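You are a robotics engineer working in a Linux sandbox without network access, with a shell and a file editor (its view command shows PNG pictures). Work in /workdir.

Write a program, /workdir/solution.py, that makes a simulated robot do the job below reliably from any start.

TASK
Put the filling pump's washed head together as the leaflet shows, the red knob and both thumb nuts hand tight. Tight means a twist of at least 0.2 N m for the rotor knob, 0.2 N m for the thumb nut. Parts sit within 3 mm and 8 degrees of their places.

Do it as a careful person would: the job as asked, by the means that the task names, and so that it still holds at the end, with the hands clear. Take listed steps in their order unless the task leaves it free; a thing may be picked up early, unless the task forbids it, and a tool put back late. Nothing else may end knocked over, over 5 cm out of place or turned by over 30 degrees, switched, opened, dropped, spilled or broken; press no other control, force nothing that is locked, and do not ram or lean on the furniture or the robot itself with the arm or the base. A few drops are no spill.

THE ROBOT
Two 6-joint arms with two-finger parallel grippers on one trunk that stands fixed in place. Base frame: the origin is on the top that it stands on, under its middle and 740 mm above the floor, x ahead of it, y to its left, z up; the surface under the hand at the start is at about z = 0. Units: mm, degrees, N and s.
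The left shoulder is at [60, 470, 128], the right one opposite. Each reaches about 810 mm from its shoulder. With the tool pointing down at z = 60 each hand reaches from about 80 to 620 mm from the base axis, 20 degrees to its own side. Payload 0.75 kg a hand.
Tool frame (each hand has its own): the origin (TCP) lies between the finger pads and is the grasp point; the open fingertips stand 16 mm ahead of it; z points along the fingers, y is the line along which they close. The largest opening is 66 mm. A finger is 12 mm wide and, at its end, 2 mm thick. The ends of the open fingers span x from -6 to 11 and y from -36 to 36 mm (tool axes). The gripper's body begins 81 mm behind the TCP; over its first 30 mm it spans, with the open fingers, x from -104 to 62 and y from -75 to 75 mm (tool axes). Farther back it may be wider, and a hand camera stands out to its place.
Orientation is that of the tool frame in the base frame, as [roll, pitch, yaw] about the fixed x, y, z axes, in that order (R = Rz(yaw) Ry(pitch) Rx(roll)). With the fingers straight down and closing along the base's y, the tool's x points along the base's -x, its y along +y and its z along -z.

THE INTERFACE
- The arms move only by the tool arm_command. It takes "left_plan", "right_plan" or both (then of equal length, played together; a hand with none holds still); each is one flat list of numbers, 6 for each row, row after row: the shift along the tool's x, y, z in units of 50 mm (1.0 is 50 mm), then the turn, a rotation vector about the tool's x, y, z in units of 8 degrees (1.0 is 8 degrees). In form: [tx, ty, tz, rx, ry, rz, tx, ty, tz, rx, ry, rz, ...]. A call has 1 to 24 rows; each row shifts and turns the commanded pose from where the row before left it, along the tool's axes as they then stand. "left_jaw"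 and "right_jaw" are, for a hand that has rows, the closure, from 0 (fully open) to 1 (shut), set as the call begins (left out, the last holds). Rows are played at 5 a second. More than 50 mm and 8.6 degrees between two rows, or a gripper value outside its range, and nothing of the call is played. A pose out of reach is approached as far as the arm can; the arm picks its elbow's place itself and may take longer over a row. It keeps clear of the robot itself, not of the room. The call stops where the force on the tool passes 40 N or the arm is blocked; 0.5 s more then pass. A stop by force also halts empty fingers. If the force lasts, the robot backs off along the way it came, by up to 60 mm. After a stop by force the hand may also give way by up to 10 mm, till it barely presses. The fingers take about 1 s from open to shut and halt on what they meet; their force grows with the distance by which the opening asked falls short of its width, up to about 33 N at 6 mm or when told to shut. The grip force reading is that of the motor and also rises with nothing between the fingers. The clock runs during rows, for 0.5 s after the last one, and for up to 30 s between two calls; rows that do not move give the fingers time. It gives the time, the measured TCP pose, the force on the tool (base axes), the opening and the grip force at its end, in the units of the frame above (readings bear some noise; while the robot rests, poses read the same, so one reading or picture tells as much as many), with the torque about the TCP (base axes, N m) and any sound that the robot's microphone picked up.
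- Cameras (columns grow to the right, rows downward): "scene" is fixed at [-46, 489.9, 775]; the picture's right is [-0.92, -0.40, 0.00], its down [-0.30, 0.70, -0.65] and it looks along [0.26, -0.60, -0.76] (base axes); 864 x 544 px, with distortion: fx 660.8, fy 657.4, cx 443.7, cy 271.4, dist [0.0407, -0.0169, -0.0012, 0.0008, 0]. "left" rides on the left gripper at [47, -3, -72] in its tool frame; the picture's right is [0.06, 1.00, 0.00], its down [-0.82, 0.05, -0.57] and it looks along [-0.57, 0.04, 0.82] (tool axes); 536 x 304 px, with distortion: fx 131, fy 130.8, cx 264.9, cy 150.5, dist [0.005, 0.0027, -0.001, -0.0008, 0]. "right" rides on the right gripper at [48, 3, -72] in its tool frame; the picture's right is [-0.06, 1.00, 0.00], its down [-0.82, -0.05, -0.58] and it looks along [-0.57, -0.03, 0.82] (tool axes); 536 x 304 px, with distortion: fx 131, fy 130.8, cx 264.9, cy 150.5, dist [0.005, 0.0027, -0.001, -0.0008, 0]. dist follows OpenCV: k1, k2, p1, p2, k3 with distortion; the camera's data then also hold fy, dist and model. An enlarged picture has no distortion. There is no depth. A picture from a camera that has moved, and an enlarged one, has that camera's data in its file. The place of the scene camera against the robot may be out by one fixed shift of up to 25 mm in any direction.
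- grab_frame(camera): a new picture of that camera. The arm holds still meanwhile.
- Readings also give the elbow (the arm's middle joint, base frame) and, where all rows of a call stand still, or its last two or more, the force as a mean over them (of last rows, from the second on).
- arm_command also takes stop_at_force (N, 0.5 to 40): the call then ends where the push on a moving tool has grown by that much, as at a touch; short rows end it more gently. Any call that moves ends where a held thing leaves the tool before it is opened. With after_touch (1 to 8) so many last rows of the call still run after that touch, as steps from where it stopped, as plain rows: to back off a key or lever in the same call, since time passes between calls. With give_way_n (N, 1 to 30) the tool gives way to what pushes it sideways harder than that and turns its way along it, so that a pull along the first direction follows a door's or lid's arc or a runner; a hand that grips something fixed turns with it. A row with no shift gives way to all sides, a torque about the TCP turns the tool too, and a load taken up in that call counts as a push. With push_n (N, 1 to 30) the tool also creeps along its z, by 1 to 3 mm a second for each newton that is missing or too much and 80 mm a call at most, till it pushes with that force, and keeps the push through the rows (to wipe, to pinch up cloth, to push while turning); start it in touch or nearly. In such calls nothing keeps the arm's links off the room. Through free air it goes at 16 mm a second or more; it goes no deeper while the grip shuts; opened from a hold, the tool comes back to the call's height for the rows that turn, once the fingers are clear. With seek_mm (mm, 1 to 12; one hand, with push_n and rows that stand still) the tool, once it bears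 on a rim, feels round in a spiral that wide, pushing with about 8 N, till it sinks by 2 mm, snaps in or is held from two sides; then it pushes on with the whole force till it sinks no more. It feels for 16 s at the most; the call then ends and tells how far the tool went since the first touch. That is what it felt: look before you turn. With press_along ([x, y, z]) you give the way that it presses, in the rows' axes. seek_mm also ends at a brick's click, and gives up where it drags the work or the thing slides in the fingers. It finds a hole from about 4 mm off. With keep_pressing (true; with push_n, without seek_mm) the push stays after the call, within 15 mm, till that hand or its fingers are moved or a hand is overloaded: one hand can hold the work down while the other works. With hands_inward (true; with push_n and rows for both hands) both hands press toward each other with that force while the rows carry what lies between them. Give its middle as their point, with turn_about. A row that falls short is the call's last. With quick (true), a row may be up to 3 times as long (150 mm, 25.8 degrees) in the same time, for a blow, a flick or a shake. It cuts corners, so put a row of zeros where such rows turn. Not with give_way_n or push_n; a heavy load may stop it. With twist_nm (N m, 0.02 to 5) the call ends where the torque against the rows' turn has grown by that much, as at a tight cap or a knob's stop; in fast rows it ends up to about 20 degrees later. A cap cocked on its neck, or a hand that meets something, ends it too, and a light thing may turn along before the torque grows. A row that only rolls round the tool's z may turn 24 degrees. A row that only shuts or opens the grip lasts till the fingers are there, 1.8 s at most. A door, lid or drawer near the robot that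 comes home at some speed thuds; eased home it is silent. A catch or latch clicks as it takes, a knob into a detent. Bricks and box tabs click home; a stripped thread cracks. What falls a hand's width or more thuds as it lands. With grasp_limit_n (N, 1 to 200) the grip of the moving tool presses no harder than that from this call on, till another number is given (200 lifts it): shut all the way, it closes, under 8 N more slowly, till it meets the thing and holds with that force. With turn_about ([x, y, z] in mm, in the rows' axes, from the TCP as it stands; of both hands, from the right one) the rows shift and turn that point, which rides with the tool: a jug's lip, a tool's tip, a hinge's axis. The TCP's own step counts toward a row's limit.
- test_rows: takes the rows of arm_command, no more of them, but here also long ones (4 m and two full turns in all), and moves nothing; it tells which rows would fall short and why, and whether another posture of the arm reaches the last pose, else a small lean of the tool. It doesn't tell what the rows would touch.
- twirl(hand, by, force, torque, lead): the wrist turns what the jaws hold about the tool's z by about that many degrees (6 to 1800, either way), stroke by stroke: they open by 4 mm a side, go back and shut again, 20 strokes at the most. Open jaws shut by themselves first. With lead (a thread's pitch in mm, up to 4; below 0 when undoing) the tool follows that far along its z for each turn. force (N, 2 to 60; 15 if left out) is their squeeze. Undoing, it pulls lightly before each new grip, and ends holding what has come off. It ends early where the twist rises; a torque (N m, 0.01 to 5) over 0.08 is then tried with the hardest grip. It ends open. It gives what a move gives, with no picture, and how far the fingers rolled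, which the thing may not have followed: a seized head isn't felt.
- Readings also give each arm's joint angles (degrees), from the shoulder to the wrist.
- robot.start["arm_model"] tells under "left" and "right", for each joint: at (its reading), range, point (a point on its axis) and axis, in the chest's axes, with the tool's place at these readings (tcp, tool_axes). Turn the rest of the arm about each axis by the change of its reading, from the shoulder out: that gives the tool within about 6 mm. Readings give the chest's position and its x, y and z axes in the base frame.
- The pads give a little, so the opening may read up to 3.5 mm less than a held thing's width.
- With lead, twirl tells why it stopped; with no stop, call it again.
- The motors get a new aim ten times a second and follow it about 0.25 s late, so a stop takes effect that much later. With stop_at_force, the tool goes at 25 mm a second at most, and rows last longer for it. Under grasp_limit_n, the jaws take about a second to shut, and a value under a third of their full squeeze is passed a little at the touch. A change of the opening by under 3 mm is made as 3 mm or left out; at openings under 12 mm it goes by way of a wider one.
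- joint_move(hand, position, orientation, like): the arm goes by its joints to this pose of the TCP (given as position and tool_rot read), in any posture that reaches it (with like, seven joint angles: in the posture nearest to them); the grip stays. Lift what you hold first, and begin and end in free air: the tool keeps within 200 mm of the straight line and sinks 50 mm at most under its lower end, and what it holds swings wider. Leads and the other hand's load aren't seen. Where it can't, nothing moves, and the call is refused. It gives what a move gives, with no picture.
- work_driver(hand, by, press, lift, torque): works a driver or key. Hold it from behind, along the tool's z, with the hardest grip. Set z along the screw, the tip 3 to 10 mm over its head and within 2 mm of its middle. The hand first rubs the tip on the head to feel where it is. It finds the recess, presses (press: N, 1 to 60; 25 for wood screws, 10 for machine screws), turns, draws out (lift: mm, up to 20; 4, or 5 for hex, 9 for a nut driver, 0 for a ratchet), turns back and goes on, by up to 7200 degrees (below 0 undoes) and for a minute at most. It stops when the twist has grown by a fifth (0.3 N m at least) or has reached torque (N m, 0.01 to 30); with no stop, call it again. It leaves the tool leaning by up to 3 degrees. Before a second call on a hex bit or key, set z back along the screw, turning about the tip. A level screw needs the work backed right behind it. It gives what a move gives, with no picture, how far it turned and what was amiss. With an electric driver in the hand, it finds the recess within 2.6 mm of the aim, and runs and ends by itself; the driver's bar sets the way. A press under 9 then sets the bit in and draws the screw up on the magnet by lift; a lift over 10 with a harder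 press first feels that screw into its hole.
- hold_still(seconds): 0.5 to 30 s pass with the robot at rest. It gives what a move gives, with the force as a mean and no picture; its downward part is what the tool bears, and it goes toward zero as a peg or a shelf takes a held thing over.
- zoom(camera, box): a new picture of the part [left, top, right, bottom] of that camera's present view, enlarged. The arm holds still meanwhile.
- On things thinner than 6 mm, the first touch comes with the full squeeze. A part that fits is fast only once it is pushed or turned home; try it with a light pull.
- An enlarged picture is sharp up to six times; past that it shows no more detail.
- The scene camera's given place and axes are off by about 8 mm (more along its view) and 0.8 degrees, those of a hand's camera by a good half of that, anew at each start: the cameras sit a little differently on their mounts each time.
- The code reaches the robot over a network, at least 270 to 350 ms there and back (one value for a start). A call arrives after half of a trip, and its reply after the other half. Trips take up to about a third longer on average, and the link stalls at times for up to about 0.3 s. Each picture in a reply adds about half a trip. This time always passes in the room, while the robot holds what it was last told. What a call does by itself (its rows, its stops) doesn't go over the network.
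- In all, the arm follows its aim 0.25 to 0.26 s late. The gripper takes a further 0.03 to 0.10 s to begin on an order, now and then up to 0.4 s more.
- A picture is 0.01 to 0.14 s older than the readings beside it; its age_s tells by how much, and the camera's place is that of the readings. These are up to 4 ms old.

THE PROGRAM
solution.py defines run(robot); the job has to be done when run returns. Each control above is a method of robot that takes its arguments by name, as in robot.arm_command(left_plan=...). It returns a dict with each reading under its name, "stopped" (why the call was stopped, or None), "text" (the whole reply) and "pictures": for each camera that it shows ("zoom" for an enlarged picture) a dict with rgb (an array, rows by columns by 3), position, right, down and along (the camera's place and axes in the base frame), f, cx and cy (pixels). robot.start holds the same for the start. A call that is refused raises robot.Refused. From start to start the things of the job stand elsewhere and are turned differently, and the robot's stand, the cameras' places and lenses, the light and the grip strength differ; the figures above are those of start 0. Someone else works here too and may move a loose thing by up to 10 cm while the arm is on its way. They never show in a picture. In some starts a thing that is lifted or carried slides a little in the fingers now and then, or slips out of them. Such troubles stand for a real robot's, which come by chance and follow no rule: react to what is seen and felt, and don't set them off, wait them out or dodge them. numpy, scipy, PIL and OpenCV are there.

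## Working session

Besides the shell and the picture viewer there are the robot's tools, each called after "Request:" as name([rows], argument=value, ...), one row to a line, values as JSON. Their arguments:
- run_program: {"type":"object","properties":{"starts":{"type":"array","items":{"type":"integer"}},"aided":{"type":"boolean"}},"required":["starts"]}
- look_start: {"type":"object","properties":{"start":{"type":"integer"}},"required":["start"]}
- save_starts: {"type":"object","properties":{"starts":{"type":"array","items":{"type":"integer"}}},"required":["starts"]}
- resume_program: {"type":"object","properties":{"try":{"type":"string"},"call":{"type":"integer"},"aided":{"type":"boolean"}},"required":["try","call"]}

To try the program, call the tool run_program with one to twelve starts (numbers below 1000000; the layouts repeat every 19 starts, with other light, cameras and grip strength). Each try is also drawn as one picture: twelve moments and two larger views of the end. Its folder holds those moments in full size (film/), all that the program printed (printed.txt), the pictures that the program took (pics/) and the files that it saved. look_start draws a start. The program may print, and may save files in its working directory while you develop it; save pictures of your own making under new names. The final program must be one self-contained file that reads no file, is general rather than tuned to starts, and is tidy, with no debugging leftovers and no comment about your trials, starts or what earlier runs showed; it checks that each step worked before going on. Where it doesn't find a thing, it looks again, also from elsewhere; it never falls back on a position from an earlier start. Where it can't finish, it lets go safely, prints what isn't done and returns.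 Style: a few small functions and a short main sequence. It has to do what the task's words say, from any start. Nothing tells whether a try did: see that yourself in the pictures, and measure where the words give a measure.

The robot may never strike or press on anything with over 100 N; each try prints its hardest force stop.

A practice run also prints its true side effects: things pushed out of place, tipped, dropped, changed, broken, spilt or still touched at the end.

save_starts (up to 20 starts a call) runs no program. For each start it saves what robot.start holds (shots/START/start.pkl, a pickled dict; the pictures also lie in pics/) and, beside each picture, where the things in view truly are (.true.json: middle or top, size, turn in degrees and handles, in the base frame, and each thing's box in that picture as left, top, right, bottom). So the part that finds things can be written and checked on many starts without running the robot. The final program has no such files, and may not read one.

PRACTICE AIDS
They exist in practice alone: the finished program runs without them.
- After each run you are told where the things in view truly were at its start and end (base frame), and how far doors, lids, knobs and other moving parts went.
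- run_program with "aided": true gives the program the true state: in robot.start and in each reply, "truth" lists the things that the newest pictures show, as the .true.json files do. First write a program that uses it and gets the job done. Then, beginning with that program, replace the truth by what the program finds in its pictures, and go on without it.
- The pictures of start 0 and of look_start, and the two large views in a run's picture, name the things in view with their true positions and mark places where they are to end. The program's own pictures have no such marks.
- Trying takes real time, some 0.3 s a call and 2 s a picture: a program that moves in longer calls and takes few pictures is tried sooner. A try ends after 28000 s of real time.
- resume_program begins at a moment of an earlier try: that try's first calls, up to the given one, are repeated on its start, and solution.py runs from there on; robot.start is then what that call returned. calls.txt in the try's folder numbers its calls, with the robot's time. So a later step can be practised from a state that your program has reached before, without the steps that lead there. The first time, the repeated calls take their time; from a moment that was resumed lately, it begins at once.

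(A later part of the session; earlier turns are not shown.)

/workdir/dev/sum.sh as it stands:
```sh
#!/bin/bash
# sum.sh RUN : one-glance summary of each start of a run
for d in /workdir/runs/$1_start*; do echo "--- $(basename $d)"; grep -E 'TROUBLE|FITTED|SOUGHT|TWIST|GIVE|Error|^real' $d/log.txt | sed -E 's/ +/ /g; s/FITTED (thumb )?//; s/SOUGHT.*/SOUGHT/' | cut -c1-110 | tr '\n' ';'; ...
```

```bash
/workdir/dev/sum.sh 020
```

```text
--- 020_start0
 SOUGHT; rotor 214.3; roller 289.2; TROUBLE the roller isn't seen in the hand; GIVE UP 14.7; roller 398.2; roller 477.9; roller 516.0; disc 558.8; SOUGHT; SOUGHT; SOUGHT; TROUBLE the knob doesn't go on; GIVE UP 23.1; SOUGHT; SOUGHT; SOUGHT; TROUBLE the knob doesn't go on; GIVE UP 23.1; SOUGHT; TROUBLE the knob doesn't sit in its place; SOUGHT; TROUBLE the knob doesn't sit in its place; TROUBLE the knob doesn't sit in its place; SOUGHT; TROUBLE the knob doesn't sit in its place; TROUBLE the knob couldn't be fitted;real 1675 cpu 109;
--- 020_start13
 rotor 201.0; roller 236.1; roller 270.5; roller 307.9; roller 377.6; disc 415.0; TWIST 0.45 at 107; TWIST 0.4 at -160; knob 590.2; track 641.5; cover 675.7; TWIST 0.39 at -136; TWIST 0.38 at -131; nut 862.5; SOUGHT; TWIST 0.52 at -129; TWIST 0.5 at -128; nut 1072.5;real 1684 cpu 102;
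--- 020_start18
 rotor 200.7; TROUBLE the roller isn't where it was; roller 244.3; roller 276.1; roller 309.3; roller 346.9; disc 380.7; TROUBLE the knob isn't where it was; TROUBLE no good grip on the knob; TROUBLE the knob isn't where it was; TROUBLE no good grip on the knob; TROUBLE the knob isn't where it was; TROUBLE no good grip on the knob; TROUBLE the knob couldn't be fitted;real 1224 cpu 132;
--- 020_start2
 rotor 213.0; roller 253.3; roller 319.9; roller 355.6; roller 397.7; disc 432.9; TWIST 0.43 at 74; TWIST 0.41 at -153; knob 653.3; TROUBLE the track wasn't caught; GIVE UP 0.0; TROUBLE the track isn't where it was; track 733.0; cover 767.0; TWIST 0.44 at -120; TWIST 0.44 at -154; nut 967.4; TWIST 0.4 at -131; TWIST 0.41 at -154; nut 1169.7;real 1825 cpu 121;
--- 020_start3
 rotor 201.3; SOUGHT; roller 240.1; roller 280.8; roller 315.9; roller 361.6; disc 398.7; TROUBLE stopped in row 1 (right hand): the force on the tool passed its limit at 40 N (the readings are from ; GIVE UP 23.1; SOUGHT; TWIST 0.42 at 73; TWIST 0.47 at -145; knob 636.6; SOUGHT; SOUGHT; TROUBLE the track doesn't sit in its place; SOUGHT; SOUGHT; track 847.0; cover 879.0; TWIST 0.4 at -142; TWIST 0.39 at -108; nut 1075.8; SOUGHT; TROUBLE the thumb nut doesn't sit in its place; TWIST 0.44 at -136; TWIST 0.52 at -134; nut 1320.8;real 2301 cpu 111;
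--- 020_start8
 rotor 196.3; roller 231.4; roller 264.4; roller 301.1; roller 346.5; disc 384.4; SOUGHT; TROUBLE the knob doesn't sit in its place; SOUGHT; TROUBLE the knob doesn't sit in its place; SOUGHT; TROUBLE the knob doesn't sit in its place; TROUBLE the knob doesn't sit in its place; TROUBLE the knob doesn't sit in its place; TROUBLE stopped in row 2 (left hand): the held thing left the tool; the commanded pose is now the measured on; GIVE UP 0.0; TROUBLE the knob couldn't be fitted;real 1040 cpu 100;
```

```bash
cd /workdir; ls dev runs; wc -l dev/p*.py dev/hook.py
```

```text
dev:
build.sh
dims.py
e1.py
e2.py
e3.py
e4.py
e5.py
e6.py
e7.py
e8.py
e9.py
errs.py
errs2.py
fing.py
geo.py
hand.py
hook.py
kin.py
lib0.py
main.py
mont.py
off.py
p1_geo.py
p2_arm.py
p3_parts.py
p4_find.py
p5_search.py
p6_plan.py
p7_cell.py
p8_work.py
pumpfit.py
sub.py
sum.sh
t1.py
t2.py
t3.py
t4.py
t5.py
t6.py
t7.py
t8.py

runs:
002_start0
003_start8
004_start18
004_start2
005_start14
005_start15
005_start18
005_start2
005_start4
005_start8
006_start14
006_start3
006_start9
007_start0
007_start1
007_start10
007_start11
007_start12
007_start17
007_start18
007_start2
007_start4
007_start5
007_start6
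007_start8
008_start0
008_start3
009_start0
009_start3
010_start3
010_start6
011_start3
012_start3
013_start0
013_start2
014_start0
015_start0
016_start0
017_start0
018_start0
019_start0
020_start0
020_start13
020_start18
020_start2
020_start3
020_start8
  341 dev/p1_geo.py
  165 dev/p2_arm.py
   88 dev/p3_parts.py
   65 dev/p4_find.py
   43 dev/p5_search.py
  100 dev/p6_plan.py
   99 dev/p7_cell.py
  311 dev/p8_work.py
   27 dev/pumpfit.py
  113 dev/hook.py
 1352 total
```

```bash
cd /workdir; cat dev/p7_cell.py dev/p8_work.py
```

```text
# ---------------------------------------------------------------- the table as the robot knows it

TILES = [(x, y, 3) for x in range(30, 480, 70) for y in range(-420, 421, 70)]
LEDGE = [(x, y, DECK) for x in (-55, 0, 55) for y in (-57, 57)]  # where a part can be stood on the pump
OUTLOOKS = [(x, y) for y in (-215, 215) for x in (350, 270, 190, 115)]
MORE_OUTLOOKS = [(350, 0), (260, 0), (170, 0), (330, 400), (230, 400), (330, -400), (230, -400)]


class Cell:
    def __init__(self, robot):
        self.robot, self.arms = robot, [Arm(robot, "right"), Arm(robot, "left")]
        self.pump, self.board, self.loose, self.fitted = None, [], [], []
        self.lost_at = None

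    def head(self):
        """The pump's posts and what has been fitted to them, in the pump's frame."""
        return [(POSTS, pose())] + [thing.solid for thing in self.fitted]

    def spot(self, kind):
        """Where on the pump the next part of this kind goes."""
        count = sum(thing.kind is kind for thing in self.fitted)
        return pose((*{ROLLER: PINS, NUT: STUDS}.get(kind, [(0, 0)])[count], kind.seat))

    def solids(self, but=None):
        built = [(model, self.pump @ X) for model, X in [(BODY, pose())] + self.head()]
        return built + self.board + [thing.solid for thing in self.loose if thing is not but]

    def obstacles(self, but):
        """All that the hand must keep clear of; the leaflet leans somewhere behind the pump and the parts."""
        foot = max(self.pump[0, 3] + 140, 370, *(thing.points[:, 0].max() + 20 for thing in self.loose))
        return self.solids(but) + [(STANDS, pose()), (WALL, pose((foot, 0, 0), (0, 20, 0)))]

    def use(self, arm):
        """Get the other arm out of this one's way."""
        for other in self.arms:
            if other is not arm:
                other.park()
        return arm

    def clear_hands(self):
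        """Open and lift any hand that is down among the things."""
        for arm in self.arms:
            arm.relax()
            if arm.tool[2, 3] < TRAVEL_HEIGHT - 40:
                with suppress(Trouble):
                    arm.grip(min(arm.gap + 8, 66))
                    arm.rise(40)

    def find_pump(self):
        for arm in self.arms:
            arm.relax()
            arm.find_fingers()
            arm.park()
        for guess, _ in locate_pump(self.robot)[:3]:
            with suppress(Trouble):
                self.pump = calibrate(self.arms, guess)
                return
        raise Trouble("the pump wasn't found")

    def find_board(self):
        arm = self.use(self.arms[1])
        arm.travel(pose((215, 215, 270)) @ DOWN)
        view = arm.look([(60, 50, 0), (60, 380, 0), (440, 215, 0)])
        guesses = spread(pose((250, 215, 0)), range(-105, 106, 30), yaws=range(-18, 19, 3))
        X, score = match(view, BOARD, guesses, 17, 2.0, self.solids(), (9, 1, 0.2, 3), keep=12)[0]
        self.board = [(BOARD, pose((*X[:2, 3], 0), UP * turn_of(X)[2]))] * bool(score > 0.35)

    def scan(self, x, y, kinds):
        """The parts of these kinds that a hand sees from high over that place."""
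        arm = self.use(self.arms[int(y >= 0)])
        arm.travel(pose((x, y, TRAVEL_HEIGHT)) @ DOWN, 66)
        view = arm.look([(x - 100, y - 180, 10), (x - 100, y + 180, 10), (x + 70, y, 10)], 2)
        spots = np.vstack([TILES, carry(self.pump, LEDGE + [(-45, 0, DECK), (45, 0, DECK)])])
        fitted = [Thing(thing.kind, self.pump @ thing.pose) for thing in self.fitted]
        return [thing for kind in kinds for thing in search(view, kind, spots, 40, [(BODY, self.pump)])
                if not any(other.kind is kind and thing.overlaps(other) for other in fitted)]

    def survey(self):
        self.loose = sift([thing for x, y in OUTLOOKS for thing in self.scan(x, y, KINDS)], [], SEQUENCE)

    def find(self, kind):
        """A loose part of this kind; if none is known, it is looked for, first where it was lost."""
        outlooks = OUTLOOKS + MORE_OUTLOOKS
        if self.lost_at is not None:
            outlooks = [np.clip(self.lost_at[:2], (150, -330), (350, 330))] + sorted(
                outlooks, key=lambda at: norm(at - self.lost_at[:2]))
        for x, y in outlooks:
            if not any(thing.kind is kind for thing in self.loose):
                self.loose = sift(self.scan(x, y, [kind]), self.loose, SEQUENCE[len(self.fitted):])
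        for thing in self.loose:
            if thing.kind is kind:
                return thing
        raise Trouble(f"no {kind.name} was found")

    def lose(self, thing):
        self.loose.remove(thing)
        self.lost_at = thing.middle


# ---------------------------------------------------------------- taking a part

def clearings(thing, obstacles):
    """Poses on the bare table near a lying part, each with a cost for the lack of room round it."""
    spots = np.array([(x, y, 3) for x in range(110, 400, 25) for y in range(-40, 320, 25)])
    room = np.min([model.distance(carry(inv(X), spots)) + 30 * (model is BOARD) for model, X in obstacles], 0)
    lying = pose(UP * thing.kind.width / 2) @ about("y", -90) @ pose(-thing.kind.model.middle)
    return [(20 - room[i] / 10, pose(spots[i] * [1, 1, 0], UP * yaw) @ lying)
            for i in np.argsort(-room)[:4] for yaw in ANY[::2]]


def choose(cell, thing):
    """Plan to fit a part at once if that goes well; else to stand it on the pump, or to lay it where there is room."""
    kind, obstacles = thing.kind, cell.obstacles(but=thing)
    seats = [(0, cell.pump @ cell.spot(kind) @ about("z", yaw)) for yaw in kind.fits]
    plans = [replace(best_plan(cell.arms, thing, seats, kind.entry - kind.seat + HOVER,
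                               lambda lean: (lean / 15) ** 2 if lean <= 30 else np.inf, obstacles), final=True)]
    if plans[0].cost > 6 and len(kind.fits) > 1:
        ledges = [(6, cell.pump @ pose(at, UP * yaw)) for at in LEDGE for yaw in ANY[::2] if kind is not NUT or at[1] < 0]
        plans.append(best_plan(cell.arms, thing, ledges, 20, lambda lean: 0 if lean < 75 else np.inf, obstacles))
    if min(plan.cost for plan in plans) > 25 and tilt_of(thing.pose) > 60:
        plans.append(best_plan(cell.arms, thing, clearings(thing, obstacles), 20, lambda lean: 0, obstacles))
    plan = min(plans, key=lambda p: p.cost)
    if plan.arm is None:
        raise Trouble(f"the {kind.name} is out of reach")
    return plan


def inspect(arm, thing, blockers, reach):
    """A close look at a part that should be within reach mm of its known pose. Gives the part as it is seen."""
    view = arm.look(thing.points, reach)
    leans = [(0, 0, 0), swing(thing.pose[:3, 2], UP)] + [18 * T[:3, 0] for T in rests(QUARTERS)]
    guesses = [moved(thing.pose, UP * z, lean, thing.middle) for z in (-4, 0, 4) for lean in leans]
    return Thing(thing.kind, *match(view, thing.kind.model, guesses, reach, 0.6, blockers, (5, 5, 12, 12), keep=8)[0])


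def approach(cell, thing):
    """Hover over a part, and look and plan again until the plan holds."""
    plan = choose(cell, thing)
    for _ in range(4):
        cell.use(plan.arm).travel(moved(plan.start @ plan.grasp.tool, UP * 30), thing.kind.width + SPARE)
        seen = inspect(plan.arm, thing, cell.solids(but=thing), 15)
        if seen.score < 0.5:
            cell.lose(thing)
            raise Trouble(f"the {thing.kind.name} isn't where it was")
        thing.pose = seen.pose
        plan = choose(cell, thing)
        if plan.arm.near(moved(plan.start @ plan.grasp.tool, UP * 30)):
            return plan
    raise Trouble(f"no steady way to grip the {thing.kind.name}")


class Load:
    """A part in a hand, from its pick-up until it is let go."""

    def __init__(self, cell, thing, plan):
        self.cell, self.thing, self.kind, self.plan, self.arm = cell, thing, thing.kind, plan, plan.arm
        self.held = inv(plan.grasp.tool)

    @property
    def pose(self):
        return self.arm.tool @ self.held

    def caught(self):
        return abs(self.arm.gap + 1 - self.kind.width) < 3.5

    def pick(self):
        arm, T = self.arm, self.plan.start @ self.plan.grasp.tool
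        arm.move(moved(T, UP * 25), moved(T, UP * 14), step=6, gap=self.kind.width + SPARE)
        arm.move(moved(T, UP * 6), step=4)
        arm.settle(T, 1.5, 2, 3)
        self.held = inv(arm.tool) @ self.plan.start
        self.held[1, 3] -= carry(self.held, self.kind.hold)[1]
        arm.grip(0)
        if not self.caught():
            raise Trouble(f"the {self.kind.name} wasn't caught")
        self.cell.lose(self.thing)
        arm.rise(35)
        self.look()

    def look(self, also=np.empty((0, 3))):
        """Measure how the part lies in the fingers, in a picture that also takes in those points."""
        kind = self.kind
        view = self.arm.look(np.vstack([carry(self.pose, kind.model.points), also]), 6)
        for slides, leans in [((-3, 0, 3), (-8, 0, 8)), (range(-9, 10, 3), range(-40, 41, 10))]:
            guesses = [self.arm.tool @ moved(self.held, UP * z, (0, lean, 0), carry(self.held, kind.hold))
                       for z in slides for lean in leans]
            X, score = match(view, kind.model, guesses, max(slides) + 3, 0.4, [], (4, 4, 8, 8), keep=5)[0]
            if score > 0.45 and self.caught():
                self.held = inv(self.arm.tool) @ X
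                return view
        raise Trouble(f"the {kind.name} isn't seen in the hand")

    def set_down(self, goal):
        self.arm.travel(moved(goal, UP * 20) @ inv(self.held))
        with suppress(Trouble):
            self.look()
        for height in (10, 4, 0, -2):
            if (self.pose - goal)[2, 3] > 0:
                self.arm.move(moved(goal, UP * height) @ inv(self.held), step=4)
        self.cell.loose.insert(0, Thing(self.kind, goal))
        self.let_go(35)

    def let_go(self, lift):
        self.arm.grip(max(self.arm.gap, self.kind.width) + 7)
        self.arm.rise(lift)
        self.arm.relax()

    def give_up(self):
        """Put the part back if it is still held; else remember where the hand lost it."""
        self.arm.relax()
        if self.thing in self.cell.loose:
            self.let_go(35)
        elif self.arm.gap > 5 and self.arm.reply[self.arm.side + "_grip_force"] > 5:
            self.set_down(self.plan.start)
        else:
            self.cell.lost_at = self.arm.tool[:3, 3]


# ---------------------------------------------------------------- putting a part on its guides

class Fitting:
    """A held part on its way onto its guides."""

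    def __init__(self, load):
        self.load, self.kind, self.arm, self.cell = load, load.kind, load.arm, load.cell
        self.pump, self.spot = load.cell.pump, inv(load.cell.pump) @ load.plan.goal
        self.entry = self.kind.entry - self.kind.seat

    def tool_at(self, height):
        return moved(self.pump @ self.spot, UP * height) @ inv(self.load.held)

    @property
    def height(self):
        """How far the part is over its seat."""
        return (self.load.pose - self.pump @ self.spot)[2, 3]

    def look(self):
        """Measure the held part and the pump in one picture."""
        head = Group(self.cell.head())
        view = self.load.look(carry(self.pump, POSTS.points))
        pump, score = match(view, head, [self.pump], 5, 0.6, [(self.kind.model, self.load.pose)], (2, 2, 0.3, 0.5))[0]
        if score > 0.45:
            self.pump = pump
        if norm(turn_of(self.load.plan.grasp.tool @ self.load.held)) > 25 and self.kind.fits is not ANY:
            raise Trouble(f"the {self.kind.name} has slipped in the fingers")

    def line_up(self):
        self.arm.travel(self.tool_at(self.entry + HOVER))
        self.look()
        self.arm.move(self.tool_at(self.entry + 6), step=4)
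        self.look()
        self.arm.settle(self.tool_at(self.entry + 3), 0.7, 2.5, 5)

    def lower(self, to):
        """Go down step by step. Tells whether the part got there without being held up."""
        aim = self.height
        while self.height > to + 1 and aim > to - 4:
            aim = max(aim - (4 if aim > self.entry - 6 or aim < to + 8 else 7), to - 4)
            self.arm.move(self.tool_at(aim), step=4)
            if self.height > aim + 7 or self.arm.reply[self.arm.side + "_contact_force"][2] > 12:
                break
        return self.height < to + 2.5

    def seek(self):
        """Feel round for the way in."""
        with suppress(Trouble):
            self.arm.command(np.zeros((2, 6)), push_n=6, seek_mm=3, press_along=(-UP @ self.arm.tool[:3, :3]).tolist())
        self.arm.relax()

    def slide_on(self):
        """Slide the part home or, if it is screwed, onto the tip of its thread. Gives it as it should then sit."""
        depth = self.entry - 3.5 if self.kind.screwed else 0
        for _ in range(3):
            self.line_up()
            if self.lower(depth) or self.seek() or self.lower(depth):
                self.load.let_go(self.entry - depth + 20)
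                return Thing(self.kind, moved(self.pump @ self.spot, UP * depth))
            self.arm.rise(self.entry + HOVER - self.height)
        raise Trouble(f"the {self.kind.name} doesn't go on")


def check(cell, arm, thing):
    """Look, if need be from two sides, whether a part sits where it should."""
    for _ in range(2):
        seen = inspect(arm, thing, cell.solids(), 8)
        miss = inv(thing.pose) @ seen.pose
        if seen.score > 0.45 and norm(miss[:3, 3]) < 3 and tilt_of(miss) < 7:
            return
        arm.travel(viewpoint(arm, thing.middle, 80, 15, roll=40))
    cell.loose[:0], cell.lost_at = [seen] * bool(seen.score > 0.45), thing.middle
    raise Trouble(f"the {thing.kind.name} doesn't sit in its place")


def put_on(cell, kind):
    """Fetch a part, changing the grip on it as often as needed, and put it on the pump. Gives it as it sits there."""
    for _ in range(5):
        thing = cell.find(kind)
        load = Load(cell, thing, approach(cell, thing))
        try:
            load.pick()
            if load.plan.final:
                thing = Fitting(load).slide_on()
                break
            load.set_down(load.plan.goal)
        except Trouble:
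            load.give_up()
            raise
    else:
        raise Trouble(f"no good grip on the {kind.name}")
    check(cell, load.arm, thing)
    return thing


# ---------------------------------------------------------------- screwing

STROKE = 160        # the wrist turns from minus to plus this angle
LIGHT, FIRM = 10, 200
ENOUGH, AMPLE = 0.3, 0.38  # N m as read; both leave room for the wrist's own friction


def over(arm, thing):
    """The tool's pose at the start of a stroke: upright, unless the arm has to lean it a little to reach."""
    for lean in range(7):
        T = viewpoint(arm, carry(thing.pose, thing.kind.hold), 16 - thing.kind.depth, lean)
        if joints(arm.shoulder, T)[2] > 23:
            break
    return T @ about("z", -STROKE - joints(arm.shoulder, T)[5])


def regrip(arm, thing):
    """Open, turn the wrist back and centre the fingers on a part that sits on its thread."""
    arm.grip(thing.kind.width + SPARE)
    arm.move(moved(arm.tool, UP))
    arm.roll(-STROKE)
    seen = inspect(arm, thing, [], 6)
    if seen.score > 0.4:
        thing.pose = pose(seen.pose[:3, 3])
    arm.settle(over(arm, thing), 1.3, 2, 4)


def squeeze(arm, thing, force):
    arm.grip(0, force)
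    if abs(arm.gap + 1 - thing.kind.width) > 3.5:
        raise Trouble(f"the {thing.kind.name} isn't on its thread")


def tighten(arm):
    """Turn on until the twist is ample or the stroke ends. Gives the greatest twist."""
    twists = [0]
    if not arm.roll(STROKE - 40, 7, twist_nm=0.2):
        while max(twists) < AMPLE and len(twists) < 12 and arm.aim[5] < STROKE:
            arm.roll(arm.aim[5] + 5)
            twists.append(arm.reply[arm.side + "_torque"][2])
    return max(twists)


def screw_home(cell, thing):
    """Run a part down with a light grip, then tighten it until a fresh, firm grip finds it tight and seated."""
    arm = cell.use(min(cell.arms, key=lambda a: max(norm((thing.middle - a.shoulder)[:2]), 520) - (a.tool[2, 3] < 185)))
    arm.travel(moved(over(arm, thing), UP * 25), thing.kind.width + SPARE)
    near_seat, tight = False, 0
    for _ in range(20):
        regrip(arm, thing)
        left = thing.pose[2, 3] - thing.kind.seat
        near_seat = left < (3.5 if near_seat else 2)
        squeeze(arm, thing, FIRM if near_seat else LIGHT)
        if near_seat:
            tight = tight + 1 if tighten(arm) > ENOUGH else 0
        else:
            near_seat = not arm.roll(STROKE, twist_nm=0.1)
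        if tight == 2:
            break
    arm.grip(thing.kind.width + SPARE)
    arm.rise(35)
    if tight < 2:
        raise Trouble(f"the {thing.kind.name} isn't tight")


# ---------------------------------------------------------------- the job

def fit(cell, kind):
    """Put the next part in its place, trying again when something goes wrong."""
    thing = None
    for _ in range(6):
        try:
            thing = thing or put_on(cell, kind)
            if kind.screwed:
                screw_home(cell, thing)
            cell.fitted.append(Thing(kind, inv(cell.pump) @ thing.pose))
            return
        except Trouble as trouble:
            print(f"trying again: {trouble}")
            cell.clear_hands()
    raise Trouble(f"the {kind.name} couldn't be fitted")


def run(robot):
    cell = Cell(robot)
    try:
        cell.find_pump()
        cell.find_board()
        cell.survey()
        for kind in SEQUENCE:
            fit(cell, kind)
    except (Trouble, robot.Refused) as trouble:
        print(f"{trouble}; not done:", ", ".join(kind.name for kind in SEQUENCE[len(cell.fitted):]))
    with suppress(Trouble, robot.Refused):
        cell.clear_hands()
        for arm in cell.arms:
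            arm.park()
```

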